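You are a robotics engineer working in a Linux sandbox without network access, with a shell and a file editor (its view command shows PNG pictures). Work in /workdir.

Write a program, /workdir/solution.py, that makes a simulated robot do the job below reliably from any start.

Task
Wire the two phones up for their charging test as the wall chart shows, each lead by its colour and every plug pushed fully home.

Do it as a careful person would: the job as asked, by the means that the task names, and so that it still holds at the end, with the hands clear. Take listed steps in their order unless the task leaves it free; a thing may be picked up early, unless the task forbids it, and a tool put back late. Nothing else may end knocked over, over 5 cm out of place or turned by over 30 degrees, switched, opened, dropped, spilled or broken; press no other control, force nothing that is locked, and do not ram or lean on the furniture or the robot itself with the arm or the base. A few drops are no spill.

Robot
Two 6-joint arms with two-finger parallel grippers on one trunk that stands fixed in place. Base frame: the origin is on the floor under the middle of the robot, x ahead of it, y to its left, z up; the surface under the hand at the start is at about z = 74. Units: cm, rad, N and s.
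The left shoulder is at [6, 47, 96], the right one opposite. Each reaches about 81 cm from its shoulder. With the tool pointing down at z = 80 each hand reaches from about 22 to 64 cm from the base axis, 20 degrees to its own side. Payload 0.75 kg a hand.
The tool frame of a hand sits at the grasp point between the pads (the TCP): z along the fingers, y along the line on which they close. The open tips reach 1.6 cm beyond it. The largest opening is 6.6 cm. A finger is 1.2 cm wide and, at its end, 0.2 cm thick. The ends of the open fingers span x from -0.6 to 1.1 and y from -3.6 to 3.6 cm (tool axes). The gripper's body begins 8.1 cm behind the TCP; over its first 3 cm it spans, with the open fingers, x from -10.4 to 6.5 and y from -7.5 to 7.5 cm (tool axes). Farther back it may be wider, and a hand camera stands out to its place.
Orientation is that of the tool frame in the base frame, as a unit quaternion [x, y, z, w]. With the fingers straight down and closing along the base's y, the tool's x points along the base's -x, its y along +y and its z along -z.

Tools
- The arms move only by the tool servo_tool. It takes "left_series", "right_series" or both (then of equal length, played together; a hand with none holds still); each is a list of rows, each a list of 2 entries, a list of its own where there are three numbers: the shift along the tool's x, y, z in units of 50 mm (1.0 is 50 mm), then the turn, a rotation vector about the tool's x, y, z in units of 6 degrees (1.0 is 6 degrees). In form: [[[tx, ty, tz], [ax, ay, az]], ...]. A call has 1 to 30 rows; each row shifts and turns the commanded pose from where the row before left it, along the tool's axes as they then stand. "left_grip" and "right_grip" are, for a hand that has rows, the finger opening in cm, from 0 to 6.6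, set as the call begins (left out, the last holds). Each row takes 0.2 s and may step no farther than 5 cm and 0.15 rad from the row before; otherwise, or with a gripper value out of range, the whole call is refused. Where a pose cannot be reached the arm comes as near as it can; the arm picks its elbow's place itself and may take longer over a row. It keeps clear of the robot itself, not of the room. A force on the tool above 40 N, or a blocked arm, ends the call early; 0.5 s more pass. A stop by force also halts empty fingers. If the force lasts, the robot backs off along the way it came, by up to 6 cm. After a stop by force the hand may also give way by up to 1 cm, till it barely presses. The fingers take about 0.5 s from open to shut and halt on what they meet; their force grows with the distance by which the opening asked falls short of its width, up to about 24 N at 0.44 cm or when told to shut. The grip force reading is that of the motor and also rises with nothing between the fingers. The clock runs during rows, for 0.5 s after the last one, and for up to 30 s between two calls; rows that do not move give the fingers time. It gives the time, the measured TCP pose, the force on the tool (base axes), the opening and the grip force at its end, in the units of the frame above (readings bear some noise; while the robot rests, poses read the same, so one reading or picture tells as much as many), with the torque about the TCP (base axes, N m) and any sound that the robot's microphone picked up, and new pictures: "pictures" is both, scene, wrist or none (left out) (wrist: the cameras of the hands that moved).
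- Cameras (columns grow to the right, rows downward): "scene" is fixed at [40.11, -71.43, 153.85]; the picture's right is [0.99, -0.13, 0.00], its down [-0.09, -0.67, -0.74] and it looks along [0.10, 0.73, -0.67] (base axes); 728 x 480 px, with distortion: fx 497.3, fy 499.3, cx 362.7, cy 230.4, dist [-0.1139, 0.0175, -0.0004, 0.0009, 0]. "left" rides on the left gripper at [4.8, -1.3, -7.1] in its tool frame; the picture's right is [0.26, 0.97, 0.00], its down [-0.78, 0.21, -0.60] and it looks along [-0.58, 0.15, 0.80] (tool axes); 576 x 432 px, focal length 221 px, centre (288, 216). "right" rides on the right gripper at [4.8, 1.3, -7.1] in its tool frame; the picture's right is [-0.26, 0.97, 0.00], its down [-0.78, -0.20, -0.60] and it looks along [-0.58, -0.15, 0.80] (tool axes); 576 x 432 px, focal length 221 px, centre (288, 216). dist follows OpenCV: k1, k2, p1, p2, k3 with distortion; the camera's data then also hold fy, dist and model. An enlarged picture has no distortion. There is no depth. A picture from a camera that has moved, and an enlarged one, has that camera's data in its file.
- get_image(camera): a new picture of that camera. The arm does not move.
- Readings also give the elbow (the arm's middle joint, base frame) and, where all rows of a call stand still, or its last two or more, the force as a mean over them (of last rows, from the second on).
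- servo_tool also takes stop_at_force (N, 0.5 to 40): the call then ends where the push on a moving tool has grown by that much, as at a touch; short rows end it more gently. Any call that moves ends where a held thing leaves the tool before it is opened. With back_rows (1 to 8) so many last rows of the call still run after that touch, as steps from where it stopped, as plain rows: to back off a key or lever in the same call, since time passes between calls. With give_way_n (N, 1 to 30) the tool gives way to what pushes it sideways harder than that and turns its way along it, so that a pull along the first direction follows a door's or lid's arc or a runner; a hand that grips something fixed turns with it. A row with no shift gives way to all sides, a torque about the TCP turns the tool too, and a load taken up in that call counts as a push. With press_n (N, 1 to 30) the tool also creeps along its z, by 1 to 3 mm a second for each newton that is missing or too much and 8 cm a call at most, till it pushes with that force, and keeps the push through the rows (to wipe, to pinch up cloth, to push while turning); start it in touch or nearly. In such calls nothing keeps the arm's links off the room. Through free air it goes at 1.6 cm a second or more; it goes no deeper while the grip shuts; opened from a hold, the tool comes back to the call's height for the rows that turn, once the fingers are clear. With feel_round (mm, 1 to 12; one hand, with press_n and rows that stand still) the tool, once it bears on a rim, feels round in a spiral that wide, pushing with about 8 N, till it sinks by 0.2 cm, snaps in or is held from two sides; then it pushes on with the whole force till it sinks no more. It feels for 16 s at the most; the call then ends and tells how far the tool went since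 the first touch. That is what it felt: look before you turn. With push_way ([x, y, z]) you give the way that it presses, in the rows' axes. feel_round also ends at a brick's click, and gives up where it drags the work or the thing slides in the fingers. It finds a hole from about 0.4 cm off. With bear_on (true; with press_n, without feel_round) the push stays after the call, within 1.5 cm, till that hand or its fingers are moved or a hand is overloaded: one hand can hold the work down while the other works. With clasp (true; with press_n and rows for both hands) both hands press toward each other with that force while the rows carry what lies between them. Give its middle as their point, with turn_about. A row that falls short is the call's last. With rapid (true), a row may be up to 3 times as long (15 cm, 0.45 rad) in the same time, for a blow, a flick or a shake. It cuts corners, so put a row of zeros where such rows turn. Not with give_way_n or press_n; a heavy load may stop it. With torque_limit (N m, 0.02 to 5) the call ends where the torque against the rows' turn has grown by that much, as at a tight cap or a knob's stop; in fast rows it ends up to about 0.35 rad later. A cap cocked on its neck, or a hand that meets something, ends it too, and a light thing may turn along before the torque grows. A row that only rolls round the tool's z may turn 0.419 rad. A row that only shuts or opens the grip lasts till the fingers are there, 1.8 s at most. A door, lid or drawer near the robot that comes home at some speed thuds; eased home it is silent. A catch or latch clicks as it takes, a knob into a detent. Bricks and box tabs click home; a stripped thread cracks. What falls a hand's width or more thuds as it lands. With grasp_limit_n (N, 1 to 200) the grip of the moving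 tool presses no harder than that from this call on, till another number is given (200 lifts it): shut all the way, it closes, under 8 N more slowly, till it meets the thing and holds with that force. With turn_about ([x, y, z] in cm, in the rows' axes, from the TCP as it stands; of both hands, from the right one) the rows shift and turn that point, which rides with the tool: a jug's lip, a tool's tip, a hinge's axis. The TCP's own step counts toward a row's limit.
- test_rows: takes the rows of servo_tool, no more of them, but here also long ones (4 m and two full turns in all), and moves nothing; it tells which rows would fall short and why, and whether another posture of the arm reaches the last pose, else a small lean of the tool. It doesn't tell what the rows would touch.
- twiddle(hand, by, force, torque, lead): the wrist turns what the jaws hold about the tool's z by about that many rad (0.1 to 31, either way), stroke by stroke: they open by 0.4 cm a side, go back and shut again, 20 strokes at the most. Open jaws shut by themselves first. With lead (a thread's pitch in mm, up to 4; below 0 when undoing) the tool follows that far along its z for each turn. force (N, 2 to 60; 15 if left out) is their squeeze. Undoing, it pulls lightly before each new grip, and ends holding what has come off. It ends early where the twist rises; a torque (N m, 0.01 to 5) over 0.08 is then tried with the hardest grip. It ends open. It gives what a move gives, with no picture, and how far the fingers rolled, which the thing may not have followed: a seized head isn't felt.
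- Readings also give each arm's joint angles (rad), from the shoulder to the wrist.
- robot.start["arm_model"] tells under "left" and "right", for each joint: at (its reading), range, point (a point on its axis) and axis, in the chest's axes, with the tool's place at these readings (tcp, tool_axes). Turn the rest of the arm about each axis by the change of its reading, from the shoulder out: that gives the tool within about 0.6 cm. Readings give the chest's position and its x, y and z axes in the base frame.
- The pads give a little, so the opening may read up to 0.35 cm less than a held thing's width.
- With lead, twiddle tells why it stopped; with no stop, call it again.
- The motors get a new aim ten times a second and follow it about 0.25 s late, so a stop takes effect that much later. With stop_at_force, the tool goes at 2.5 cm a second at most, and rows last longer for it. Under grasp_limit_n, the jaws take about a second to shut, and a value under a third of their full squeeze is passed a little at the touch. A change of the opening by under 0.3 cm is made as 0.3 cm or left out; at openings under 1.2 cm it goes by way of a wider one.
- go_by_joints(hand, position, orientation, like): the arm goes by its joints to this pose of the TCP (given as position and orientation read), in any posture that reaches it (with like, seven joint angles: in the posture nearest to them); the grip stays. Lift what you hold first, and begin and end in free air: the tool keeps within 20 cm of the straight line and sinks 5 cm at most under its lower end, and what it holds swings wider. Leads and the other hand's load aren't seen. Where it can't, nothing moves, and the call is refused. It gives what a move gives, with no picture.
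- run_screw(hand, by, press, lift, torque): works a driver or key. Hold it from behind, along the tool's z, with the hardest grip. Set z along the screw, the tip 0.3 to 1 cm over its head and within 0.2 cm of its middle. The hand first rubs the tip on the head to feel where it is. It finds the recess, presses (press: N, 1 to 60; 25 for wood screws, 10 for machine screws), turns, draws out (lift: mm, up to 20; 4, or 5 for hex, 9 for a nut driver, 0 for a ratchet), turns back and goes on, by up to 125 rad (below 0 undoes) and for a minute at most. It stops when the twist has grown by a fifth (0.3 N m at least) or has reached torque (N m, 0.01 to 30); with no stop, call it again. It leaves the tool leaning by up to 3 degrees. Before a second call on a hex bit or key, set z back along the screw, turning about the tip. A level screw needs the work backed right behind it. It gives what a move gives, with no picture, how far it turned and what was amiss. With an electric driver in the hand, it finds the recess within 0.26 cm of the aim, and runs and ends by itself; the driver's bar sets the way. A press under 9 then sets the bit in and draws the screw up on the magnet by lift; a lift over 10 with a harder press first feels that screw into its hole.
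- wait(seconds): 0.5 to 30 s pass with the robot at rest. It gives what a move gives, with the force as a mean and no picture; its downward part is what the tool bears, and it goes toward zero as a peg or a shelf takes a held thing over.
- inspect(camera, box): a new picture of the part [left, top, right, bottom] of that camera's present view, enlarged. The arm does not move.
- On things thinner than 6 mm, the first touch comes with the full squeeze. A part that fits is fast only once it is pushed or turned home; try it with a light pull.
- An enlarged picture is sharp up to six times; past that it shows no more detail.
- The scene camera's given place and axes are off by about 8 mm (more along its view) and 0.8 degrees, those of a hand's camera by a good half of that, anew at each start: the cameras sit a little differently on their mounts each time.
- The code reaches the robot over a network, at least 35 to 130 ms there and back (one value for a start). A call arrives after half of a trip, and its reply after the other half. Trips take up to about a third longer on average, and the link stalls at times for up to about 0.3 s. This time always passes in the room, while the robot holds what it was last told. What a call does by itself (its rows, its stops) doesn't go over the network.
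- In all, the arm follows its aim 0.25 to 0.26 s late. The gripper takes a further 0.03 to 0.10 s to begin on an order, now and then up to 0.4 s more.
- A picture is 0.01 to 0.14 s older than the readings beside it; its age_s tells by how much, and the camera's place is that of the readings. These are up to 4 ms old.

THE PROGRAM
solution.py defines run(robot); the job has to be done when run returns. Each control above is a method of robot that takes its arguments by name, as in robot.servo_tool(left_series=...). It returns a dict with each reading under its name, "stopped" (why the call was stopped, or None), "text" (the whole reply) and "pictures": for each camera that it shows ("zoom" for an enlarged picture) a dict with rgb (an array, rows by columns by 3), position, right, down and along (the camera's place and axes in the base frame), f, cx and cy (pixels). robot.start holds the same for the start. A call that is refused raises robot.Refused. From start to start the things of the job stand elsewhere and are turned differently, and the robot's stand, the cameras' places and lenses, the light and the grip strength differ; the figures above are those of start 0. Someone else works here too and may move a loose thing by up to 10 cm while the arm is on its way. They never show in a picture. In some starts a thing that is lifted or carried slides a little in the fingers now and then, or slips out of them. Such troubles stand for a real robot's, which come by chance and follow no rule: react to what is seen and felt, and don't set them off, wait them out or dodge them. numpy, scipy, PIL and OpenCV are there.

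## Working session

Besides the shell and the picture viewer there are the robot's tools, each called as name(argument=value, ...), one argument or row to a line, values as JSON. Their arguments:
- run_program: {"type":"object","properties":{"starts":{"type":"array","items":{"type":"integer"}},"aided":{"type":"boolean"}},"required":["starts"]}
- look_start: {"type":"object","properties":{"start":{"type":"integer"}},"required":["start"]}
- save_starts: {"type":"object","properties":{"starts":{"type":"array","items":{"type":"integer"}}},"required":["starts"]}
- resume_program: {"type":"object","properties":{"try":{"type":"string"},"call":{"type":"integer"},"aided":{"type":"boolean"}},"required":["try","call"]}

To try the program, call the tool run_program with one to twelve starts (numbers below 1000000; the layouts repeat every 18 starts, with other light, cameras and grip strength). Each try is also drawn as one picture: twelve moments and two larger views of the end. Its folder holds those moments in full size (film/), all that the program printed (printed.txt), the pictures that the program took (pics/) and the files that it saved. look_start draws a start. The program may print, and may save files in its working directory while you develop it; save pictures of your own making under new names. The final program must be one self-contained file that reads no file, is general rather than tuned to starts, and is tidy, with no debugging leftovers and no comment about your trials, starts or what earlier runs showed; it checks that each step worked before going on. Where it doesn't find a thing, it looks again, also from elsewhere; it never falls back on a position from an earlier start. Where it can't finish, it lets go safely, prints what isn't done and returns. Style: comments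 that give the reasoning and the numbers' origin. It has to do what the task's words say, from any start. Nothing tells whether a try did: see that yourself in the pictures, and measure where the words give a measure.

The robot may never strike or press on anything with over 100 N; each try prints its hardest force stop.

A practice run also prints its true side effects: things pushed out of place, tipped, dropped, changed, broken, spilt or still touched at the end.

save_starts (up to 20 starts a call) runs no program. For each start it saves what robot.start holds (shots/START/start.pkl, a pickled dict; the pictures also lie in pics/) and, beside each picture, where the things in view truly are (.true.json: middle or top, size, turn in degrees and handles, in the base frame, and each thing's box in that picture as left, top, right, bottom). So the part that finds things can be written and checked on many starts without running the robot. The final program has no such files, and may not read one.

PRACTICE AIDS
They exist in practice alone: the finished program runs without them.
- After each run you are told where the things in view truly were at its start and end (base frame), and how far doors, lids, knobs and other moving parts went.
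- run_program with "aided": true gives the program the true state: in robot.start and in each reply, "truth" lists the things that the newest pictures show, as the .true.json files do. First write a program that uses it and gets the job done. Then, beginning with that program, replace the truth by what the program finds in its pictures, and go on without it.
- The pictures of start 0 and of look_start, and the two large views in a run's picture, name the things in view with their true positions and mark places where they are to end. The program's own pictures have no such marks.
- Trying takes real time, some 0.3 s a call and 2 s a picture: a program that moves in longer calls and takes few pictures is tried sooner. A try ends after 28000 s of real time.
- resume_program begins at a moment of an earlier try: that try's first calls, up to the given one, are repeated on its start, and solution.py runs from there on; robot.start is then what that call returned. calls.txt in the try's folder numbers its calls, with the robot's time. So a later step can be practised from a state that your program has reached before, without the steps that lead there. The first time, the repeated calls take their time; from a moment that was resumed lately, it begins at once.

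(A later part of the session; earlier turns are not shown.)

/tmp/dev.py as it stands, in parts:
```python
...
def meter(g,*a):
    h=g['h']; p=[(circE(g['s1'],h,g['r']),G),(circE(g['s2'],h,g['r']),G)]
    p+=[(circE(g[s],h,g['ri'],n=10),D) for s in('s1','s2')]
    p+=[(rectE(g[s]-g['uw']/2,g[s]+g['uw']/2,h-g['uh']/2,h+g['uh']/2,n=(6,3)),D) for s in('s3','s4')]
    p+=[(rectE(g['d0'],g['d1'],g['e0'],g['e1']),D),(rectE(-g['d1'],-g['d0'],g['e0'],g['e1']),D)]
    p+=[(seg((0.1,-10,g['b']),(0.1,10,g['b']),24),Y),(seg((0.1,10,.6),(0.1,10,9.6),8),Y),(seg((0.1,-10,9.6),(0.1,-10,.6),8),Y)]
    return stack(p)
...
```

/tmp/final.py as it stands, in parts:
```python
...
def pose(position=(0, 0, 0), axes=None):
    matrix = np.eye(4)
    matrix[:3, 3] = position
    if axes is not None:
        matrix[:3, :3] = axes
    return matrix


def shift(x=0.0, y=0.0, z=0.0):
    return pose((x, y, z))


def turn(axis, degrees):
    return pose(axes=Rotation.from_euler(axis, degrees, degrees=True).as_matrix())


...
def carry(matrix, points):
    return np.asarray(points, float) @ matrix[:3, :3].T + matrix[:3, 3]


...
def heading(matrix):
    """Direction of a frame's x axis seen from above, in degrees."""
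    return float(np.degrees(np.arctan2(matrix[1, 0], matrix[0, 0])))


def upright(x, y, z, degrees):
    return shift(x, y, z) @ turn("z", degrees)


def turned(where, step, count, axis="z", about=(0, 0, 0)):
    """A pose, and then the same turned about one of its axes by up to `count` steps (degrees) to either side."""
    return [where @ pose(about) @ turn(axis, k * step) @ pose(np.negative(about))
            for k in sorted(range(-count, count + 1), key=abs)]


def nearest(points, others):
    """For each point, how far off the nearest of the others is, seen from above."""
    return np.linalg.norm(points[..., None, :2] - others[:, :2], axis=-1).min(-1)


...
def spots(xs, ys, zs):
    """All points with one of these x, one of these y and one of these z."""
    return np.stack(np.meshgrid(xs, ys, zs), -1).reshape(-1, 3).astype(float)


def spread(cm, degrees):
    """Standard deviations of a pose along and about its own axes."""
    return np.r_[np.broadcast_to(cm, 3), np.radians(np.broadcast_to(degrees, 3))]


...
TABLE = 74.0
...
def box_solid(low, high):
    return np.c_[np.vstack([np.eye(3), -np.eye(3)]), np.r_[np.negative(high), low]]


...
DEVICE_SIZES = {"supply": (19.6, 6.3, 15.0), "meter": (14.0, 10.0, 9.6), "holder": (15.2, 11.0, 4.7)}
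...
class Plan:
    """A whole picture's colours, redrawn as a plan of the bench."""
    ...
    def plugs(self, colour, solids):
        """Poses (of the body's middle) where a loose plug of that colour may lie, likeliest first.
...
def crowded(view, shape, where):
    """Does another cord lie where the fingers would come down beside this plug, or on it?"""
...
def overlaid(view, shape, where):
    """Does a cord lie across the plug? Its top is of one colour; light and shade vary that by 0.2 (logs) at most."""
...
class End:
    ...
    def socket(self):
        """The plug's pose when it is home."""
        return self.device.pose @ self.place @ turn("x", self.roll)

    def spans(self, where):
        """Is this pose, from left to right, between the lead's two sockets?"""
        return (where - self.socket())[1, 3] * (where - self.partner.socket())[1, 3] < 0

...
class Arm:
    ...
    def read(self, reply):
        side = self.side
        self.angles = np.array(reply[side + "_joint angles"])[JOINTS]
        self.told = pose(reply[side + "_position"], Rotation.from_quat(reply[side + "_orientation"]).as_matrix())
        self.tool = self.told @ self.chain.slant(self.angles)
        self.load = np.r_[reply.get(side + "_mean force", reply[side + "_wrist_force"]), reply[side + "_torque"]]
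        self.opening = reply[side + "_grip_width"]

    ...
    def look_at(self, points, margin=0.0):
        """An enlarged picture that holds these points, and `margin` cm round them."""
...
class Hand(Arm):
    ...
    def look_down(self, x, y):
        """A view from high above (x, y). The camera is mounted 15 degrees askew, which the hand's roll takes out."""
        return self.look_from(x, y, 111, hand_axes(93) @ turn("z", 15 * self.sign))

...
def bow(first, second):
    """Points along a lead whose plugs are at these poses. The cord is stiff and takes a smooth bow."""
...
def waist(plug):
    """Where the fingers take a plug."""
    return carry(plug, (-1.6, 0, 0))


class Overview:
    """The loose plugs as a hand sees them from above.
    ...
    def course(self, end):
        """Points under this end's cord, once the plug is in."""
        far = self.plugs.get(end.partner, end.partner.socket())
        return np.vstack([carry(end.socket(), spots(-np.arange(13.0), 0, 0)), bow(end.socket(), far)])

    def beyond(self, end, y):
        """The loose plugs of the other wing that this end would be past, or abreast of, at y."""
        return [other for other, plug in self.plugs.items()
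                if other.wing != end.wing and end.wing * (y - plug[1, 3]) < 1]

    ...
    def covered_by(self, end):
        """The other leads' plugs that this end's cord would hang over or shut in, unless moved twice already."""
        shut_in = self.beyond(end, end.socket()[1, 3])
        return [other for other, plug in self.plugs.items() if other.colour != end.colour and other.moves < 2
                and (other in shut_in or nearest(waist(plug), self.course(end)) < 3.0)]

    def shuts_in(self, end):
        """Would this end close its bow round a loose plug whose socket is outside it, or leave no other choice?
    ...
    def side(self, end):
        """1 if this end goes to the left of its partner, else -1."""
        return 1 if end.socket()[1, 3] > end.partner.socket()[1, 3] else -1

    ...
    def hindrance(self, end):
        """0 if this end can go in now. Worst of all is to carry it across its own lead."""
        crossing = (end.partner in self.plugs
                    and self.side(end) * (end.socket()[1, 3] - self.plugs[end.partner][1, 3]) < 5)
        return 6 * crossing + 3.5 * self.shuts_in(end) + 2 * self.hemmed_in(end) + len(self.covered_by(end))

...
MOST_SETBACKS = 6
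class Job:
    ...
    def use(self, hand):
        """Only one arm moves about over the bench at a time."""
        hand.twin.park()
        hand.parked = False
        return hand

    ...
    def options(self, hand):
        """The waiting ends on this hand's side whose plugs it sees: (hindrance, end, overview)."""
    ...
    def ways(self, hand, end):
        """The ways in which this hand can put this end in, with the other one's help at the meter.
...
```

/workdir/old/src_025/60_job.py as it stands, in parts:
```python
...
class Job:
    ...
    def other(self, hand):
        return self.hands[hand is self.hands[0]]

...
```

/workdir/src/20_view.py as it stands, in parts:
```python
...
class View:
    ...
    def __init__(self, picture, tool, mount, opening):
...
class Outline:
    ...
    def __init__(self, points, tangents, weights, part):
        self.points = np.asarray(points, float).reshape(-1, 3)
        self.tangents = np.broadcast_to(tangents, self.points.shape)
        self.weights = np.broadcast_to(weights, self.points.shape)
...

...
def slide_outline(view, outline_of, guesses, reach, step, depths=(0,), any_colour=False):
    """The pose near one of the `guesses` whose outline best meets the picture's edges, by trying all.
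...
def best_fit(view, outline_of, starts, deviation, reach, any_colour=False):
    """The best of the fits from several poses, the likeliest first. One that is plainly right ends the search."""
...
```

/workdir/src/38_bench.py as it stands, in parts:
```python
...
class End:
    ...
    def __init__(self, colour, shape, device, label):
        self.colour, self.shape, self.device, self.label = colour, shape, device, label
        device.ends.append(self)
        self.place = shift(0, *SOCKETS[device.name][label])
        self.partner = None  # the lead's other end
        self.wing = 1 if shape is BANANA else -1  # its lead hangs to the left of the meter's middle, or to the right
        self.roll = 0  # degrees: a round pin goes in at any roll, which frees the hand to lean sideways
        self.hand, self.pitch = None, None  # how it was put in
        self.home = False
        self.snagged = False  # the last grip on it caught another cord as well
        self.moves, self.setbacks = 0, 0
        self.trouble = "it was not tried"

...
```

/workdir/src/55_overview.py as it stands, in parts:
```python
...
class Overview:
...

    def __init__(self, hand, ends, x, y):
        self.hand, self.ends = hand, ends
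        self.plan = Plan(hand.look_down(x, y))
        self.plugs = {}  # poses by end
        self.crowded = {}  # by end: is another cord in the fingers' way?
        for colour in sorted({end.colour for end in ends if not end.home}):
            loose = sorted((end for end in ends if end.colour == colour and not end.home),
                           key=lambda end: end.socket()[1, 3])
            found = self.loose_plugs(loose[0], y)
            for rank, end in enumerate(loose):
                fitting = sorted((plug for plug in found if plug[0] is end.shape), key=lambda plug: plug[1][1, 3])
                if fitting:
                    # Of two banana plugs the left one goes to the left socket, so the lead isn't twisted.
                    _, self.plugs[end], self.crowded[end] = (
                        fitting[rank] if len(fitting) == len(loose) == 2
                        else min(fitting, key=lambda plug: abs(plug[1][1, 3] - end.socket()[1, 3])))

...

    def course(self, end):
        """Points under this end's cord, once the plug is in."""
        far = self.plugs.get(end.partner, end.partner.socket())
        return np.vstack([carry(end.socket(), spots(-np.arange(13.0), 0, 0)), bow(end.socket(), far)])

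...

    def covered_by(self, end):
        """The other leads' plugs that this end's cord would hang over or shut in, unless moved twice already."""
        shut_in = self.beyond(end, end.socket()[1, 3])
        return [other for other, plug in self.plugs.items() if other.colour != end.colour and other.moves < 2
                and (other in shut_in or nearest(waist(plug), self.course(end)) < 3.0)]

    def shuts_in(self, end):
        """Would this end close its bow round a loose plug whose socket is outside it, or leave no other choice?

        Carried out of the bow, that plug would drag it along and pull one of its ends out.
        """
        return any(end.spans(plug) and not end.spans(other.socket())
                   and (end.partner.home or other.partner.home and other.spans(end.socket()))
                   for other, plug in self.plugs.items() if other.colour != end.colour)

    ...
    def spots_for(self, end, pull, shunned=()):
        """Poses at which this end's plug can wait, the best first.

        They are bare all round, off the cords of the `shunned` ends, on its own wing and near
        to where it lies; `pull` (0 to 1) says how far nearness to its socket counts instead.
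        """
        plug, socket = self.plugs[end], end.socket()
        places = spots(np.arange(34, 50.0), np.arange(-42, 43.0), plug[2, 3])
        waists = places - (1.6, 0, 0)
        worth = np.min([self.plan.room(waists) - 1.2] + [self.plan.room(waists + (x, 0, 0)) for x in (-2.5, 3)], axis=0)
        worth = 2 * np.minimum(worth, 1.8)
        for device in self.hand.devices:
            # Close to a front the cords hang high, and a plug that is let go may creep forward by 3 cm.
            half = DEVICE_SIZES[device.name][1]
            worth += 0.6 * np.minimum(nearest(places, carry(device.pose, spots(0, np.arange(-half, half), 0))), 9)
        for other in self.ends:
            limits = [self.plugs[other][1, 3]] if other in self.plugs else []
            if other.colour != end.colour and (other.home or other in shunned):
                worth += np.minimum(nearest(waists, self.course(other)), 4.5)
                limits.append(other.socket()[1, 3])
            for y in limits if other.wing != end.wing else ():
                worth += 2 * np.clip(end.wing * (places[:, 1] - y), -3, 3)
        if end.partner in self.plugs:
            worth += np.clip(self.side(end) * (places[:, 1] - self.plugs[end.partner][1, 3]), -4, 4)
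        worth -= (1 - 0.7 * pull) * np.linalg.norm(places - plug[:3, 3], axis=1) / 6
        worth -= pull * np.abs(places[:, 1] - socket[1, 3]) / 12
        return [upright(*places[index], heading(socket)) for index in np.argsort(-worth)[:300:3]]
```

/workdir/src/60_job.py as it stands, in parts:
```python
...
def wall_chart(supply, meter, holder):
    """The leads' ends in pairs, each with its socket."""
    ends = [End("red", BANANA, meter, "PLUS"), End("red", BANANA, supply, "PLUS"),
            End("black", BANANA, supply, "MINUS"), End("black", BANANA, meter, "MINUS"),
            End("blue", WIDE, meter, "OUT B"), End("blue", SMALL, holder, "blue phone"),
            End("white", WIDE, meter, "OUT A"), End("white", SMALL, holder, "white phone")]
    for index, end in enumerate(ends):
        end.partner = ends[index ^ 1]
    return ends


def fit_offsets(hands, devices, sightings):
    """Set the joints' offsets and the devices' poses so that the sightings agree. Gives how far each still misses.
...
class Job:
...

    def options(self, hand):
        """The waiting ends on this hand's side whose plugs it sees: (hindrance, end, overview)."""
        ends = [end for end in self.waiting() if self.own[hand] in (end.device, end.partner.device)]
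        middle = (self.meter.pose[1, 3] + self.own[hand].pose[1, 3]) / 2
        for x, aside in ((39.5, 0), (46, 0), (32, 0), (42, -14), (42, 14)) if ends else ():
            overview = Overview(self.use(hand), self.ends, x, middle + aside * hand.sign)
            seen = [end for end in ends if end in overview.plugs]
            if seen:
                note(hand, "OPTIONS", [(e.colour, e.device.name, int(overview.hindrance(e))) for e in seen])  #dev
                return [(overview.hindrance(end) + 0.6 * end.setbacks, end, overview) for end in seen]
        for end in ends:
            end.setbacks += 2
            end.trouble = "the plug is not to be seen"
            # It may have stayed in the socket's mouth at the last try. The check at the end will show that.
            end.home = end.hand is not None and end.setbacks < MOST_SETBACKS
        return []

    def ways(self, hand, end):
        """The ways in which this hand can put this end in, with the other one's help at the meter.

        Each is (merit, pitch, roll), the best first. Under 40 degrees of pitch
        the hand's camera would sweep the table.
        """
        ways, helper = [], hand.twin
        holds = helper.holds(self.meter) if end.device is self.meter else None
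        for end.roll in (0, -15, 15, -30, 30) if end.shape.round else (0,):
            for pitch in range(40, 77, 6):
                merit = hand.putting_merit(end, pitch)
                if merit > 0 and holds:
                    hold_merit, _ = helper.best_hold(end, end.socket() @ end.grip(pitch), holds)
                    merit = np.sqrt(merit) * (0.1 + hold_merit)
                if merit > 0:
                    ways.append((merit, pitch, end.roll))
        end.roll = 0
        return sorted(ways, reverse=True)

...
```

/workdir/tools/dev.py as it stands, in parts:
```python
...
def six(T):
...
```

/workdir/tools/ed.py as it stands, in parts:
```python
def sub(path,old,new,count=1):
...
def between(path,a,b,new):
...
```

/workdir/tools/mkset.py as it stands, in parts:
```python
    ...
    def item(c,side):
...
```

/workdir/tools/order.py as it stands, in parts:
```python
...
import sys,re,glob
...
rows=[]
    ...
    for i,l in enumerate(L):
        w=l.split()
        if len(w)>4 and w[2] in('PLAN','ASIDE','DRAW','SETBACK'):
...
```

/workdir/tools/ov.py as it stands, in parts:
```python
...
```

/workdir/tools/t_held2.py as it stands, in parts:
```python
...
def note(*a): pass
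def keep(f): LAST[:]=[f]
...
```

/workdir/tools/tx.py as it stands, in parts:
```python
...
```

```bash
cd /workdir && sed -i "s/        w=l.split()/        w=l.replace('banana plug into','').replace('wide USB plug into','').replace('small USB plug into','').split()/; s/n=ab.get(.*/n=ab.get(w[3]+' '+w[4],'?')/" tools/order.py && python3 tools/order.py 32 33 34
```

```text
33.0 (L0): BW(r) a:bl BL(l) a:br a:br RL(l) RR(l) BR(l) WW(r) a:ws BS(r) WS(r)
33.1 (L1): a:bw RL(l) RR(l) BL(l) BR(l) a:ws BS(r) a:ww BW(r) WW(l) WS(r)
32.2 (L2): BW(r) WW(r) BL(l) a:br a:br RL(l) BR(l) !br BR(l) a:ws BS(r) WS(r) RR(l)
33.2 (L2): BW(r) WW(r) BL(l) a:br a:br RL(l) BR(l) a:ws BS(r) RR(l) WS(r)
34.111 (L3): BW(l) a:ww WW(l) RR(l) RL(l) BL(l) BR(l) a:ws BS(r) WS(r)
34.112 (L4): a:bw BL(l) BR(l) !br BR(l) !br a:rr RL(l) a:br RR(l) BW(l) a:ww BS(r) a:ww WW(l) WS(r) BR(l)
33.5 (L5): BW(r) a:ww WW(l) RR(l) RL(l) BR(l) BL(l) a:ws BS(r) WS(r)
32.6 (L6): BW(r) RL(l) BR(l) RR(r) BL(l) a:bs WW(r) a:ws BS(r) a:ws WS(r)
33.7 (L7): a:bw BL(l) RL(l) RR(l) BR(l) a:ws BS(r) a:bw WW(r) a:ws BW(r) d:ws WS(r) BS(r)
34.133 (L7): a:bw BL(l) RL(l) RR(l) BR(l) a:ws BS(r) a:bw WW(r) a:ws BW(r) !bw BW(r) WS(r)
34.205 (L7): a:bw BL(l) RL(l) RR(l) BR(l) a:ws BS(r) a:bw WW(r) BW(r) a:ws !ws d:ws !ws d:ws !ws d:ws !ws WS(r) !ws WS(r) !ws
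34.116 (L8): BW(r) WW(r) RR(l) RL(l) BR(l) BL(l) a:ws BS(r) WS(r)
34.117 (L9): RL(l) RR(l) BL(l) BW(l) a:bs a:ww BS(r) a:ww WW(l) WS(r) BR(l)
32.10 (L10): BW(r) WW(r) RR(r) a:br RL(l) BR(l) BL(l) a:ws BS(r) WS(r)
33.10 (L10): BW(r) WW(r) !ww RR(r) WW(r) a:ws BS(r) WS(r) a:br RL(l) BR(l) BL(l) !bl BL(l)
32.11 (L11): BW(r) RL(l) RR(l) BL(l) WW(r) a:ws BS(r) WS(r) BR(l)
32.12 (L12): RR(r) BL(l) a:br a:br RL(l) !rl BR(l) RL(l) !rl a:ws a:ww BS(r) a:bw WW(r) a:bw BW(r) WS(r) RL(l)
34.318 (L12): RR(r) BL(l) a:br a:br RL(l) BR(l) BS(r) a:bw a:bw WW(r) WS(r) BW(r) !ww !ww !ww
34.1003 (L13): a:bw RL(l) RR(l) BR(l) BL(l) a:ww BS(r) a:bw WW(r) a:ws BW(r) a:ws !ws WS(r) !ws WS(r) !ws WS(r) !ws WS(r) !ws WS(r) !ws
34.121 (L13): a:bw RL(l) RR(l) BR(l) BL(l) a:ww WW(r) a:ws BS(r) BW(r) WS(r)
33.14 (L14): BW(l) a:ww WW(l) BL(l) a:br RR(l) a:br RL(l) BR(l) a:ws BS(r) WS(r)
34.140 (L14): BW(l) a:ww WW(l) BL(l) a:br RR(l) a:br RL(l) BR(l) a:ws a:ws BS(r) WS(r)
32.15 (L15): BW(r) BL(l) a:br a:rl RR(r) a:br RL(l) BR(l) a:ww WW(r) a:ws BS(r) a:ws WS(r)
33.15 (L15): BW(r) BL(l) a:br a:br a:rl RL(l) RR(r) BR(l) a:ww WW(r) a:ws BS(r) WS(r)
32.16 (L16): BW(r) RR(l) RL(l) BR(l) BL(l) WW(r) a:ws BS(r) WS(r)
32.17 (L17): BS(r) WS(r) RL(l) RR(l) BR(l) BL(l) a:ww a:ww BW(r) WW(r)
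```

```bash
cd /workdir && python3 tools/ov.py 34.205 R 3 1.0 0 380 && cp view/a.png view/b.png && python3 tools/ov.py 34.1003 R 3 1.0 0 380 && cp view/a.png view/c.png && grep OPTIONS runs/034_start205/notes.txt | head -12
```

```text
52 R OPTIONS [('blue', 'meter', 7), ('blue', 'holder', 1), ('white', 'meter', 3), ('white', 'holder', 6)]
63 L OPTIONS [('red', 'meter', 6), ('red', 'supply', 2), ('black', 'supply', 0), ('black', 'meter', 0)]
92 L OPTIONS [('red', 'meter', 6), ('red', 'supply', 1), ('black', 'supply', 0), ('black', 'meter', 0)]
138 L OPTIONS [('red', 'meter', 6), ('red', 'supply', 0), ('black', 'meter', 0)]
182 L OPTIONS [('red', 'meter', 0), ('black', 'meter', 0)]
236 L OPTIONS [('black', 'meter', 0)]
288 R OPTIONS [('blue', 'meter', 6), ('blue', 'holder', 1), ('white', 'meter', 2), ('white', 'holder', 6)]
310 R OPTIONS [('blue', 'meter', 6), ('blue', 'holder', 0), ('white', 'meter', 2), ('white', 'holder', 6)]
351 R OPTIONS [('blue', 'meter', 3), ('white', 'meter', 1), ('white', 'holder', 6)]
372 R OPTIONS [('blue', 'meter', 3), ('white', 'meter', 0), ('white', 'holder', 6)]
421 R OPTIONS [('blue', 'meter', 0), ('white', 'holder', 2)]
469 R OPTIONS [('white', 'holder', 2)]
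```

View /workdir/view/b.png

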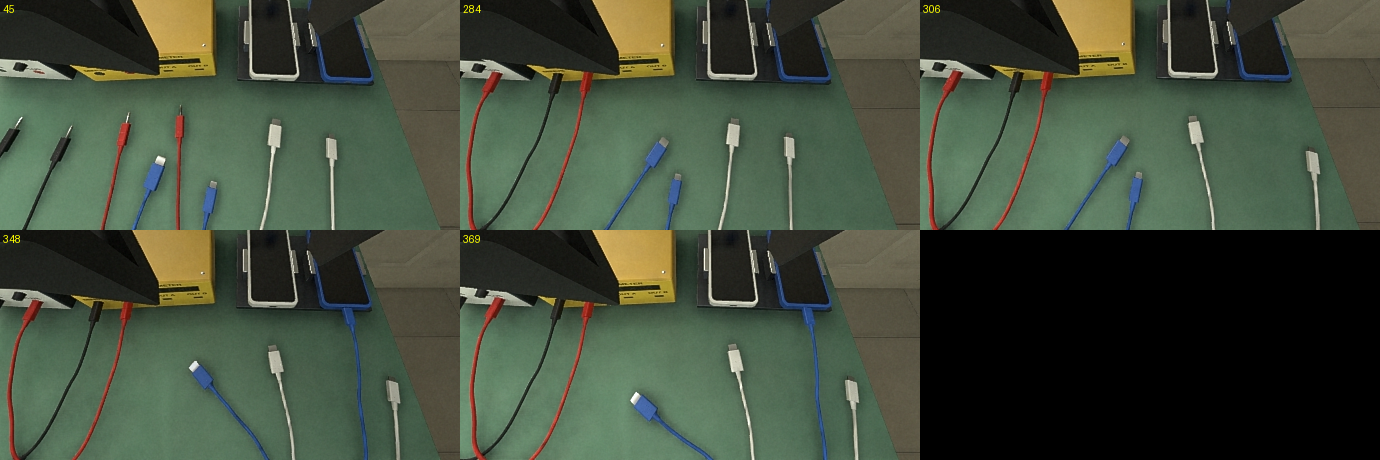

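View /workdir/view/c.png

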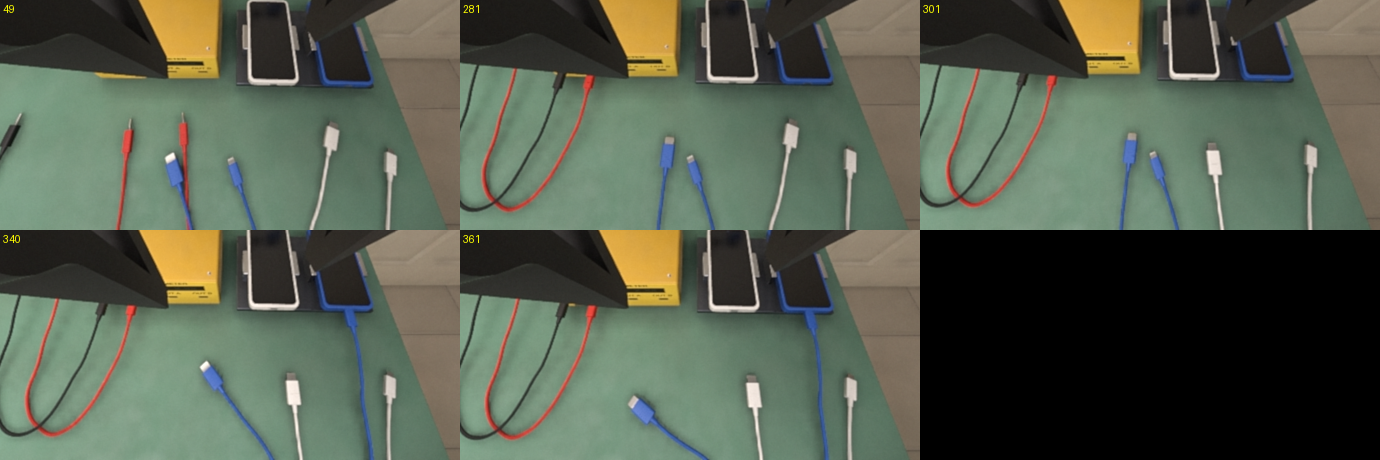

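```bash
cd /workdir && cat tools/ed.py && cat > /tmp/e1.py <<'E'
exec(open('/workdir/tools/ed.py').read())
sub(B,'''        self.partner = None  # the lead's other end
''','''        self.partner = None  # the lead's other end
        self.after = None  # an end that has to go in before this one
''')
sub(J,'''        end.partner = ends[index ^ 1]
    return ends''','''        end.partner = ends[index ^ 1]
    # The two USB leads have to cross. In this order the white one stays on top, and they do not get linked.
    for earlier, later in ((4, 6), (6, 5), (5, 7)):
        ends[later].after = ends[earlier]
    return ends''')
between(J,'    def options(self, hand):','    def ways(self','''    def options(self, hand):
        """The ends on this hand's side that are due and whose plugs it sees: (hindrance, end, overview)."""
        waiting = self.waiting()
        ends = [end for end in waiting if end.wing == hand.sign and end.after not in waiting]
        if not ends:
            return []
        overview = Overview(self.use(hand), self.ends, (self.meter.pose + self.own[hand].pose)[1, 3] / 2)
        seen = [end for end in ends if end in overview.plugs]
        note(hand, "OPTIONS", [(e.colour, e.device.name, int(overview.hindrance(e))) for e in seen])  #dev
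        for end in ends if not seen else ():
            end.setbacks += 2
            end.trouble = "the plug is not to be seen"
            # It may have stayed in the socket's mouth at the last try. The check at the end will show that.
            end.home = end.hand is not None and end.setbacks < MOST_SETBACKS
        return [(overview.hindrance(end) + 0.6 * end.setbacks, end, overview) for end in seen]

''')
between(O,'    def __init__(self, hand, ends, x, y):','    def course(self','''    def __init__(self, hand, ends, y):
        """Look from over y, and from elsewhere while a plug of the hand's own wing is missing."""
        self.hand, self.ends = hand, ends
        loose = sorted((end for end in ends if not end.home), key=lambda end: end.socket()[1, 3])
        leads = {colour: [end for end in loose if end.colour == colour] for colour in {end.colour for end in loose}}
        found, sought, plans = {colour: [] for colour in leads}, sorted(leads), []
        for x, aside in ((39.5, 0), (46, 0), (32, 0), (42, -14), (42, 14)):
            if sought:
                plans.append(Plan(hand.look_down(x, y + aside * hand.sign)))
                for colour in sought:
                    self.seek(plans[-1], leads[colour], found[colour], y + aside * hand.sign)
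                sought = [colour for colour in sought
                          if leads[colour][0].wing == hand.sign and len(found[colour]) < len(leads[colour])]
        self.plan = plans[0]
        self.plugs = {}  # poses by end
        self.crowded = {}  # by end: is another cord in the fingers' way?
        for colour, lead in leads.items():
            for rank, end in enumerate(lead):
                fitting = sorted((plug for plug in found[colour] if plug[0] is end.shape), key=lambda plug: plug[1][1, 3])
                if fitting:
                    # Of two banana plugs the left one goes to the left socket, so the lead isn't twisted.
                    _, self.plugs[end], self.crowded[end] = (
                        fitting[rank] if len(fitting) == len(lead) == 2
                        else min(fitting, key=lambda plug: abs(plug[1][1, 3] - end.socket()[1, 3])))

    def seek(self, plan, lead, found, y):
        """Add to `found` this lead's loose plugs near y, each checked in an enlarged picture: (shape, pose, crowded)."""
        end = lead[0]
        solids = [(box_solid((-4.5, -1.6, -1.5), (0, 1.6, 1.5)), other.socket()) for other in self.ends if other.home]
        solids += [(box_solid((-4.5, -1.0, -1.0), (1.0, 1.0, 1.0)), plug) for _, plug, _ in found]
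        for device in self.hand.devices:
            depth, half, height = DEVICE_SIZES[device.name]
            solids.append((box_solid((-0.8, -half - 0.8, 0), (depth + 0.8, half + 0.8, height + 0.5)), device.pose))
        for middle in plan.plugs(end.colour, solids)[:4]:
            if abs(middle[1, 3] - y) < 30 and len(found) < len(lead):
                view, fits = self.hand.look_at(carry(middle, spots((-3, 3), (-3, 3), 0))), {}
                for rival in {end.shape: end, end.partner.shape: end.partner}.values():
                    # From afar a plug's nose can be taken for its tail.
                    guesses = [middle @ turn("z", degrees) @ shift(x=rival.shape.length / 2) for degrees in (0, 180)]
                    starts = (slide_outline(view, rival.outline, turned(guess, 6, 2), 0.8, 0.08, (-1, 0, 1))
                              for guess in guesses)
                    fits[rival.shape] = best_fit(view, rival.outline, starts, spread(0.7, (3, 3, 8)), 0.3)
                shape, fit = max(fits.items(), key=lambda item: item[1].share)
                keep(fit); note(self.hand, "loose", end.colour, shape.name, six(fit.pose), [round(f.share, 2) for f in fits.values()], fit.count, crowded(view, shape, fit.pose), overlaid(view, shape, fit.pose))  #dev
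                if fit.share > 0.55 and fit.count > 45:
                    lying = upright(*fit.pose[:2, 3], TABLE + shape.height / 2, heading(fit.pose))
                    found.append((shape, lying, crowded(view, shape, fit.pose)))

''')
between(O,'    def covered_by(self, end):','    def shuts_in(self','''    def covered_by(self, end):
        """The plugs that have to make way for this end, unless moved twice already."""
        y = end.socket()[1, 3]

        def in_way(other, plug):
            if other.colour == end.colour:
                return other is not end and self.side(end) * (y - plug[1, 3]) < 2.5
            # The plug that is to go in next has to come over this lead's finished bow from outside.
            enclosed = other.after is end and end.partner.home and end.spans(plug)
            return enclosed or other in self.beyond(end, y) or nearest(waist(plug), self.course(end)) < 3.0
        return [other for other, plug in self.plugs.items() if other.moves < 2 and in_way(other, plug)]

''')
sub(O,'''            if other.colour != end.colour and (other.home or other in shunned):''','''            if other.colour != end.colour and (other.home or other in (end.after, *shunned)):''')
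sub(O,'''        if end.partner in self.plugs:
            worth += np.clip(self.side(end) * (places[:, 1] - self.plugs[end.partner][1, 3]), -4, 4)
''','''        # It keeps to its own side of its partner, and of the plug that goes in before it and that one's bow.
        worth += np.clip(self.side(end) * (places[:, 1] - end.partner.socket()[1, 3]), -6, 6)
        if end.partner in self.plugs:
            worth += np.clip(self.side(end) * (places[:, 1] - self.plugs[end.partner][1, 3]), -4, 4)
        if end.after in self.plugs:
            y = self.plugs[end.after][1, 3]
            worth += 2 * np.clip(np.sign(plug[1, 3] - y) * (places[:, 1] - y), -3, 3)
            if end.after.partner.home:
                worth += 2 * np.clip(self.side(end.after) * (places[:, 1] - end.after.socket()[1, 3]), -3, 3)
''')
E
python3 /tmp/e1.py && grep -n "def behind" -A16 src/20_view.py | head -60
```

```text
def sub(path,old,new,count=1):
    s=open(path).read(); assert s.count(old)>=1,(path,old[:60]); assert count!=1 or s.count(old)==1,(path,old[:60],s.count(old))
    open(path,'w').write(s.replace(old,new))
def between(path,a,b,new):
    s=open(path).read(); i=s.index(a); j=s.index(b,i); open(path,'w').write(s[:i]+new+s[j:])
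B,G,V,S,F,A,H,O,J=['/workdir/src/'+n for n in('38_bench.py','10_geom.py','20_view.py','30_shapes.py','35_finding.py','40_arm.py','50_hand.py','55_overview.py','60_job.py')]
41:    def behind(self, points, solid, where, margin=0.0):
42-        """Which points does a convex solid (its face planes, posed at `where`) hide?"""
43-        back = inverse(where)
44-        start = solid[:, :3] @ carry(back, self.eye) + solid[:, 3] - margin
45-        slope = carry(back, points) @ solid[:, :3].T + solid[:, 3] - margin - start
46-        with np.errstate(divide="ignore", invalid="ignore"):
47-            crossing = -start / slope
48-        enter = np.where(slope < 0, crossing, 0.0).max(-1)
49-        leave = np.where(slope > 0, crossing, 1.0).min(-1)
50-        return enter < np.minimum(leave, 1.0)
51-
52:    def behind_fingers(self, points, margin=0.08):
53-        hidden = np.zeros(len(points), bool)
54-        for side in (-1, 1):
55-            where = self.tool @ shift(y=side * self.opening / 2)
56-            for solid in FINGER_SOLIDS[side]:
57-                hidden |= self.behind(points, solid, where, margin)
58-        return hidden
59-
60-    def over_fingers(self, points, margin=0.08):
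61-        """Which points show in the picture where a finger is, before it or behind it?"""
62-        return self.behind_fingers(self.eye + 40.0 * unit(points - self.eye), margin)
63-
64-
65-class Outline:
66-    """Points on a thing's edges, in its own frame.
67-
68-    Each has the edge's direction (the inside lies to its left, as the camera
```

```bash
cd /workdir && awk '$1>=126 && $1<=168' runs/034_start112/notes.txt | cut -c1-210; python3 tools/tx.py 34.112 137 138 139 2>&1 | cut -c1-400 | head -40
```

```text
130 L loose black banana [37.4  15.49 73.98] [ -5.    2.6 -47.5] [0.84] 86 False False
131 L loose blue small USB [43.66 -4.53 74.24] [ 1.4  0.5 19.9] [0.82, 0.3] 76 True False
132 L loose blue wide USB [41.53 -3.36 74.55] [ 0.4  0.1 -4.7] [0.41, 0.97] 99 True False
133 L loose red banana [45.45 -0.36 74.53] [-1.6  0.7  1.1] [1.0] 101 False False
134 L loose red banana [45.31  7.62 74.61] [-0.2  0.5  4.8] [1.0] 103 False False
134 L OPTIONS [('red', 'meter', 6), ('red', 'supply', 2), ('black', 'meter', 0)]
134 L PLAN black banana plug into meter MINUS 0.57 left 76 0 0.8
136 L plug [37.59 15.45 74.08] [  4.5  -5.1 -47.6] off [ 0.2  -0.04 -0.47] 0.91 90
138 L plug [37.6  15.67 74.54] [  6.6  -8.7 -46.9] off [0.   0.22 0.46] 0.58 56
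138 L take [0.47 0.39 2.6 ] [0.47 0.4  2.62] [-0.1 -0.4  0.2] [-0.62  0.06  1.72]
139 L SETBACK black banana plug into meter MINUS the arm was held up on its way to the plug
142 - spot supply [51.31 30.63 74.01] [ 0.1 -0.1  7.9] 0.94 144
142 - spot meter [53.06 11.24 73.88] [-0.   0.1  4.2] 0.93 206
145 - spot holder [ 57.11 -13.52  74.17] [0.1 1.1 5.5] 0.96 210
149 L loose black banana [37.37 15.4  73.64] [ -4.4   2.5 -47.7] [0.92] 93 False False
150 L loose blue small USB [43.65 -4.64 74.16] [ 0.9  0.1 20.1] [0.8, 0.29] 75 True False
151 L loose blue wide USB [41.52 -3.4  74.53] [ 0.4  0.2 -4.8] [0.38, 0.97] 99 True False
152 L loose red banana [45.45 -0.41 74.51] [-1.5  0.9  1. ] [1.0] 101 True False
153 L loose red banana [45.31  7.6  74.63] [-0.4  0.3  4.9] [1.0] 103 False False
153 L OPTIONS [('red', 'meter', 8), ('red', 'supply', 2), ('black', 'meter', 0)]
157 R loose black banana [37.4  15.91 74.25] [  2.8   0.3 -46.4] [0.98] 94 False False
158 R loose blue wide USB [41.43 -3.29 74.56] [-1.2  0.1 -4.5] [0.37, 1.0] 104 False False
159 R loose blue small USB [43.61 -4.23 74.21] [ 1.8  1.3 20.3] [1.0, 0.34] 99 True False
160 R loose red banana [45.36 -0.23 74.55] [-0.7  0.5  1.7] [1.0] 100 False False
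161 R loose red banana [45.24  7.72 74.54] [ 1.1 -0.2  4.9] [1.0] 98 False False
162 R loose white wide USB [ 41.88 -14.19  74.55] [0.5 0.4 0.1] [0.41, 1.0] 103 False False
163 R loose white small USB [ 41.89 -22.18  74.46] [0.5 0.  0.2] [1.0, 0.34] 101 False False
163 R OPTIONS [('blue', 'meter', 1), ('blue', 'holder', 3), ('white', 'meter', 3), ('white', 'holder', 6)]
163 L PLAN black banana plug into meter MINUS 0.57 left 76 0 0.8
166 L plug [37.35 15.47 74.35] [ -0.3   0.3 -46.9] off [-0.02  0.07 -0.2 ] 0.42 41
166 L SETBACK black banana plug into meter MINUS the plug is not where it was
137 servo_tool {'left_series': 11} []
138 inspect {'camera': 'left', 'box': [191, 65, 399, 221]} []
139 servo_tool {'left_series': 10} ['stops so far: 1, the hardest at 48 N', 'stopped in row 9 (left hand): the force on the tool passed its limit at 48 N (the readings are from after the stop); the commanded pose is now the measured one']
```

```bash
cd /workdir && cat src/40_arm.py
```

```text
# ---------------------------------------------------------------------------
# The arms.
# ---------------------------------------------------------------------------

JOINTS = [0, 1, 3, 4, 5, 6]  # the third of the seven readings belongs to no joint
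FULL_OPEN = 6.6
STILL = [[0.0, 0.0, 0.0], [0.0, 0.0, 0.0]]
# N m per rad: force readings against the joints' lag, with the tool held fast.
STIFFNESS = np.array([77.0, 210.0, 160.0, 50.0, 95.0, 12.0])
# Friction leaves a joint 5 to 15 mrad behind its command. A run-up of three
# times that is sure to take up the lag from one side.
RUN_UP = np.array([0.02, 0.045, 0.045, 0.02, 0.025, 0.025])


def camera_pose(picture):
    axes = np.column_stack([picture["right"], picture["down"], picture["along"]])
    return pose(picture["position"], Rotation.from_matrix(axes).as_matrix())


class Chain:
    """An arm's kinematics, from robot.start["arm_model"]."""

    def __init__(self, start, side):
        model = start["arm_model"][side]
        chest = pose(start["chest position"], np.transpose(start["chest axes"]))
        self.at = np.array(model["at"])[JOINTS]
        self.limits = np.array(model["range"])[JOINTS]
        self.points = carry(chest, model["point"])[JOINTS]
        self.axes = unit(np.array(model["axis"])[JOINTS] @ chest[:3, :3].T)
        self.tool = chest @ pose(model["tcp"], Rotation.from_matrix(np.transpose(model["tool_axes"])).as_matrix())
        self.offsets = np.zeros(6)  # how far each joint is truly turned beyond its reading

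    def forward(self, angles):
        """The tool's pose at these joint readings, and how it shifts and turns (base axes) with each joint."""
        turns = Rotation.from_rotvec(self.axes * (angles + self.offsets - self.at)[:, None]).as_matrix()
        moved, points, axes = np.eye(4), [], []
        for point, axis, matrix in zip(self.points, self.axes, turns):
            points.append(carry(moved, point))
            axes.append(moved[:3, :3] @ axis)
            moved = moved @ pose(point - matrix @ point, matrix)
        tool = moved @ self.tool
        return tool, np.vstack([np.cross(axes, tool[:3, 3] - np.array(points)).T, np.transpose(axes)])

    def slant(self, angles):
        """The tool's true pose in the frame that the robot tells for it, which knows nothing of the offsets."""
        return inverse(self.forward(angles - self.offsets)[0]) @ self.forward(angles)[0]

    def solve(self, target, angles):
        """Joint angles near `angles` that give the target, or None."""
        scale = np.array([1, 1, 1, 20, 20, 20.0])  # a radian counts like the hand's length
        for _ in range(40):
            tool, rates = self.forward(angles)
            miss = difference(tool, target) * scale
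            if np.abs(miss).max() < 0.005:
                return angles
            rates = rates * scale[:, None]
            step = np.linalg.solve(rates.T @ rates + 0.02 * np.eye(6), rates.T @ miss)
            angles = angles + step * min(1.0, 0.3 / np.abs(step).max())
        return None

    def posture(self, target, near):
        """Joint angles for the target with the wrist bent as at the start, or None.

        The same pose can be had with the forearm spun half round and the
        wrist bent the other way. Keeping to one of the two, the wrist never
        has to pass through straight, where the arm cannot follow.
        """
        angles = self.solve(target, near)
        if angles is None:
            return None
        if angles[4] < 0:
            angles = angles * (1, 1, 1, 1, -1, 1) + (0, 0, 0, np.pi, 0, np.pi)
        return self.solve(target, (angles + np.pi) % (2 * np.pi) - np.pi)

    def ease(self, angles):
        """1 well off the joints' limits, the stretched elbow and the straight wrist; 0 or less at them."""
        if angles is None:
            return 0.0
        room = np.minimum(angles - self.limits[:, 0], self.limits[:, 1] - angles).min()
        return min(1.0, (room - 0.05) / 0.25, (angles[2] - 0.3) / 0.5, (angles[4] - 0.1) / 0.3)

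    def glide(self, start, end, step):
        """Poses between two postures: the TCP goes straight, and the wrist's joints turn evenly."""
        first, last = (self.forward(angles)[0][:3, 3] for angles in (start, end))
        count = int(np.ceil(max(np.linalg.norm(last - first) / step, np.abs(end - start).max() / 0.16)))
        freedom = np.array([1, 1, 1, 0.02, 0.02, 0])
        poses = []
        for share in np.arange(1, count) / max(count, 1):
            angles = start + share * (end - start)
            for _ in range(3):
                tool, rates = self.forward(angles)
                rates = rates[:3] * freedom
                miss = first + share * (last - first) - tool[:3, 3]
                angles = angles + freedom * (rates.T @ np.linalg.solve(rates @ rates.T + np.eye(3), miss))
            poses.append(self.forward(angles)[0])
        return poses


def difference(start, end):
    """Shift and turn from one pose to another, in base axes."""
    return np.r_[end[:3, 3] - start[:3, 3], Rotation.from_matrix(end[:3, :3] @ start[:3, :3].T).as_rotvec()]


def displaced(start, six):
    return pose(start[:3, 3] + six[:3], Rotation.from_rotvec(six[3:]).as_matrix() @ start[:3, :3])


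def route(start, targets, step, angle=0.14):
    """Poses on the straight ways from target to target, at most `step` cm and `angle` rad apart."""
    poses = [start]
    for target in targets:
        last, way = poses[-1], difference(poses[-1], target)
        count = int(np.ceil(max(np.linalg.norm(way[:3]) / step, np.linalg.norm(way[3:]) / angle, 1)))
        poses += [displaced(last, way * (k + 1) / count) for k in range(count)]
    return poses[1:]


class Arm:
    """One arm with its camera.

    `tool` is the measured pose and `aim` the commanded one, both set right for
    the joints' offsets. `told` and `sent` are the same as the robot has them.
    """

    def __init__(self, robot, side):
        self.robot, self.side = robot, side
        self.chain = Chain(robot.start, side)
        self.read(robot.start)
        self.assume(self.tool)
        self.told_mount = inverse(self.told) @ camera_pose(robot.start["pictures"][side])
        self.mount = self.told_mount
        self.twin = None  # the other arm
        self.sounds = []

    def read(self, reply):
        side = self.side
        self.angles = np.array(reply[side + "_joint angles"])[JOINTS]
        self.told = pose(reply[side + "_position"], Rotation.from_quat(reply[side + "_orientation"]).as_matrix())
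        self.tool = self.told @ self.chain.slant(self.angles)
        self.load = np.r_[reply.get(side + "_mean force", reply[side + "_wrist_force"]), reply[side + "_torque"]]
        self.opening = reply[side + "_grip_width"]

    def assume(self, aim):
        """Take this pose, close to the tool's, to be the commanded one."""
        self.aim, self.sent = aim, aim @ inverse(self.chain.slant(self.angles))

    def set_offsets(self, offsets):
        self.chain.offsets = offsets
        slant = self.chain.slant(self.angles)
        self.tool, self.aim = self.told @ slant, self.sent @ slant

    def as_told(self, poses):
        """A run of true poses as they have to be commanded."""
        angles = self.angles
        for target in poses:
            solved = self.chain.solve(target, angles)
            angles = angles if solved is None else solved
            yield target @ inverse(self.chain.slant(angles))

    def play(self, poses, grip=None, rest=0):
        """Command these poses, and then `rest` rows that stand still. True if it ran to its end."""
        rows, last = [], self.sent
        for target in route(last, self.as_told(poses), 4.8, 0.148):
            step = twist(inverse(last) @ target)
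            rows.append([(step[:3] / 5.0).tolist(), (np.degrees(step[3:]) / 6.0).tolist()])
            last = target
        rows += [STILL] * rest
        options = {} if grip is None else {self.side + "_grip": float(grip)}
        for first in range(0, len(rows), 30):
            try:
                reply = self.robot.servo_tool(**{self.side + "_series": rows[first:first + 30]}, **options)
            except self.robot.Refused as refusal:
                raise Setback(f"a move was refused ({refusal})") from refusal
            self.read(reply)
            self.twin.read(reply)
            self.sounds += [text for text in reply["text"].splitlines() if text.startswith("heard")]
            if reply["stopped"] or "out of reach" in reply["text"]:
                # A stop makes both arms forget their aims.
                for arm in (self, self.twin) if reply["stopped"] else (self,):
                    arm.assume(arm.tool)
                return False
        self.aim, self.sent = [self.aim, *poses][-1], last
        # In free air the tool stays within 2 cm of its aim. If not, the reckoning of the aim has slipped.
        if np.linalg.norm(self.load[:3]) < 7 and np.linalg.norm(difference(self.tool, self.aim)[:3]) > 2.0:
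            pulling = self.sprung(self.tool, -self.load)
            if np.linalg.norm(difference(pulling, self.aim)[:3]) > 2.0:
                note(self, "RESYNC", difference(pulling, self.aim)[:3])  #dev
                self.assume(pulling)
        return True

    def move(self, *targets, step=1.5, **options):
        """Short straight moves, `step` cm a row."""
        return self.play(route(self.aim, targets, step), **options)

    def travel(self, *targets, step=3.5, **options):
        """Long moves through free air, in which the hand may turn a lot."""
        poses, angles = [], self.chain.solve(self.aim, self.angles)
        for target in targets:
            goal = self.chain.posture(target, self.angles if angles is None else angles)
            if angles is None or goal is None:
                poses += route((poses or [self.aim])[-1], [target], step)
            else:
                poses += self.chain.glide(angles, goal, step) + [target]
            angles = goal
        return self.play(poses, **options)

    def joints_for(self, target):
        angles = self.chain.solve(target, self.angles)
        if angles is None:
            raise Setback("the place is out of reach")
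        return angles

    def arrive(self, aim, way, distance):
        """Come to `aim` along the direction `way`, from `distance` cm before it.

        Each joint comes briskly and always from the same side. Its lag is then
        the same each time, to a millimetre at the tool, and so an error that
        was seen after one arrival can be taken off the next aim. Joints that
        the way itself hardly turns get a run-up, which is over by halfway.
        """
        angles = self.joints_for(aim)
        travel = np.linalg.solve(self.chain.forward(angles)[1], np.r_[way * distance, 0, 0, 0])
        extra = np.sign(travel + 0.002) * np.maximum(RUN_UP - 0.6 * np.abs(travel), 0)
        poses = [self.chain.forward(angles - travel * left - extra * run_up)[0]
                 for left, run_up in ((1, 1), (1, 1), (0.8, 0.5), (0.6, 0.1), (0.4, 0), (0.2, 0))]
        return self.move(*poses, aim, step=2.5, rest=3)

    def sprung(self, aim, wrench):
        """The aim at which the soft joints press with `wrench` (N, N m) more than at `aim`.

        A plain step ahead would press mostly along the arm, not along the step.
        """
        angles = self.chain.solve(aim, self.angles)
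        if angles is None:
            raise Setback("the place is out of reach")
        torques = self.chain.forward(self.angles)[1].T @ (wrench * (0.01, 0.01, 0.01, 1, 1, 1))
        return self.chain.forward(angles + torques / STIFFNESS)[0]

    def wrench(self, point, force):
        """A force at a point, as force and torque about the TCP."""
        return np.r_[force, np.cross(point - self.tool[:3, 3], force) / 100.0]

    def relax(self):
        """Stop pressing, so that the hand does not spring when it comes free."""
        for _ in range(3):
            if np.linalg.norm(self.load[:3]) > 5:
                self.move(self.sprung(self.aim, self.load), rest=2)

    def view_of(self, picture):
        told = camera_pose(picture) @ inverse(self.told_mount)
        return View(picture, told @ self.chain.slant(self.angles), self.mount, self.opening)

    def look(self):
        return self.view_of(self.robot.get_image(camera=self.side)["pictures"][self.side])

    def look_at(self, points, margin=0.0):
        """An enlarged picture that holds these points, and `margin` cm round them."""
        whole = self.robot.start["pictures"][self.side]
        view = View(whole, self.tool, self.mount, self.opening)
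        points = np.reshape(points, (-1, 3))
        pixels = view.pixels(points)
        border = margin * view.f / np.linalg.norm(points - view.eye, axis=1).min()
        zoom = np.clip(np.min(view.size / (np.ptp(pixels, axis=0) + 2 * border + 1)), 1.0, 6.0)
        if zoom < 1.1:
            return self.look()
        half = np.ceil(view.size[0] / zoom / 8) * np.array([4, 3])
        middle = np.round(np.clip((pixels.min(0) + pixels.max(0)) / 2, half, view.size - half))
        box = [int(value) for value in np.r_[middle - half, middle + half]]
        return self.view_of(self.robot.inspect(camera=self.side, box=box)["pictures"]["zoom"])

    def find_mount(self, picture):
        """Find where the camera truly sits, from the fingers in its picture."""
        view = View(picture, np.eye(4), self.told_mount, self.opening)
        outline = finger_outline(self.opening)
        # The mount is off by some millimetres: try shifts of up to 1.3 cm, then fit.
        steps = np.arange(-1.3, 1.31, 0.1)
        shifts = np.stack(np.meshgrid(steps, steps, steps[::2]), -1).reshape(-1, 1, 3)
        pixels, normals = normals_in(view, outline.points + shifts, outline.tangents)
        level = np.log(cv2.GaussianBlur(view.rgb.mean(2), (0, 0), 1.5) + 10)
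        contrast = sample(level, pixels + 2.5 * normals) - sample(level, pixels - 2.5 * normals)
        best = pose(shifts[np.clip(contrast, -0.5, 0.5).sum(1).argmax(), 0])
        fit = fit_outline(view, lambda *_: outline, best, spread(0.5, 0.35), 0.25)
        self.mount = inverse(fit.pose) @ self.told_mount
```

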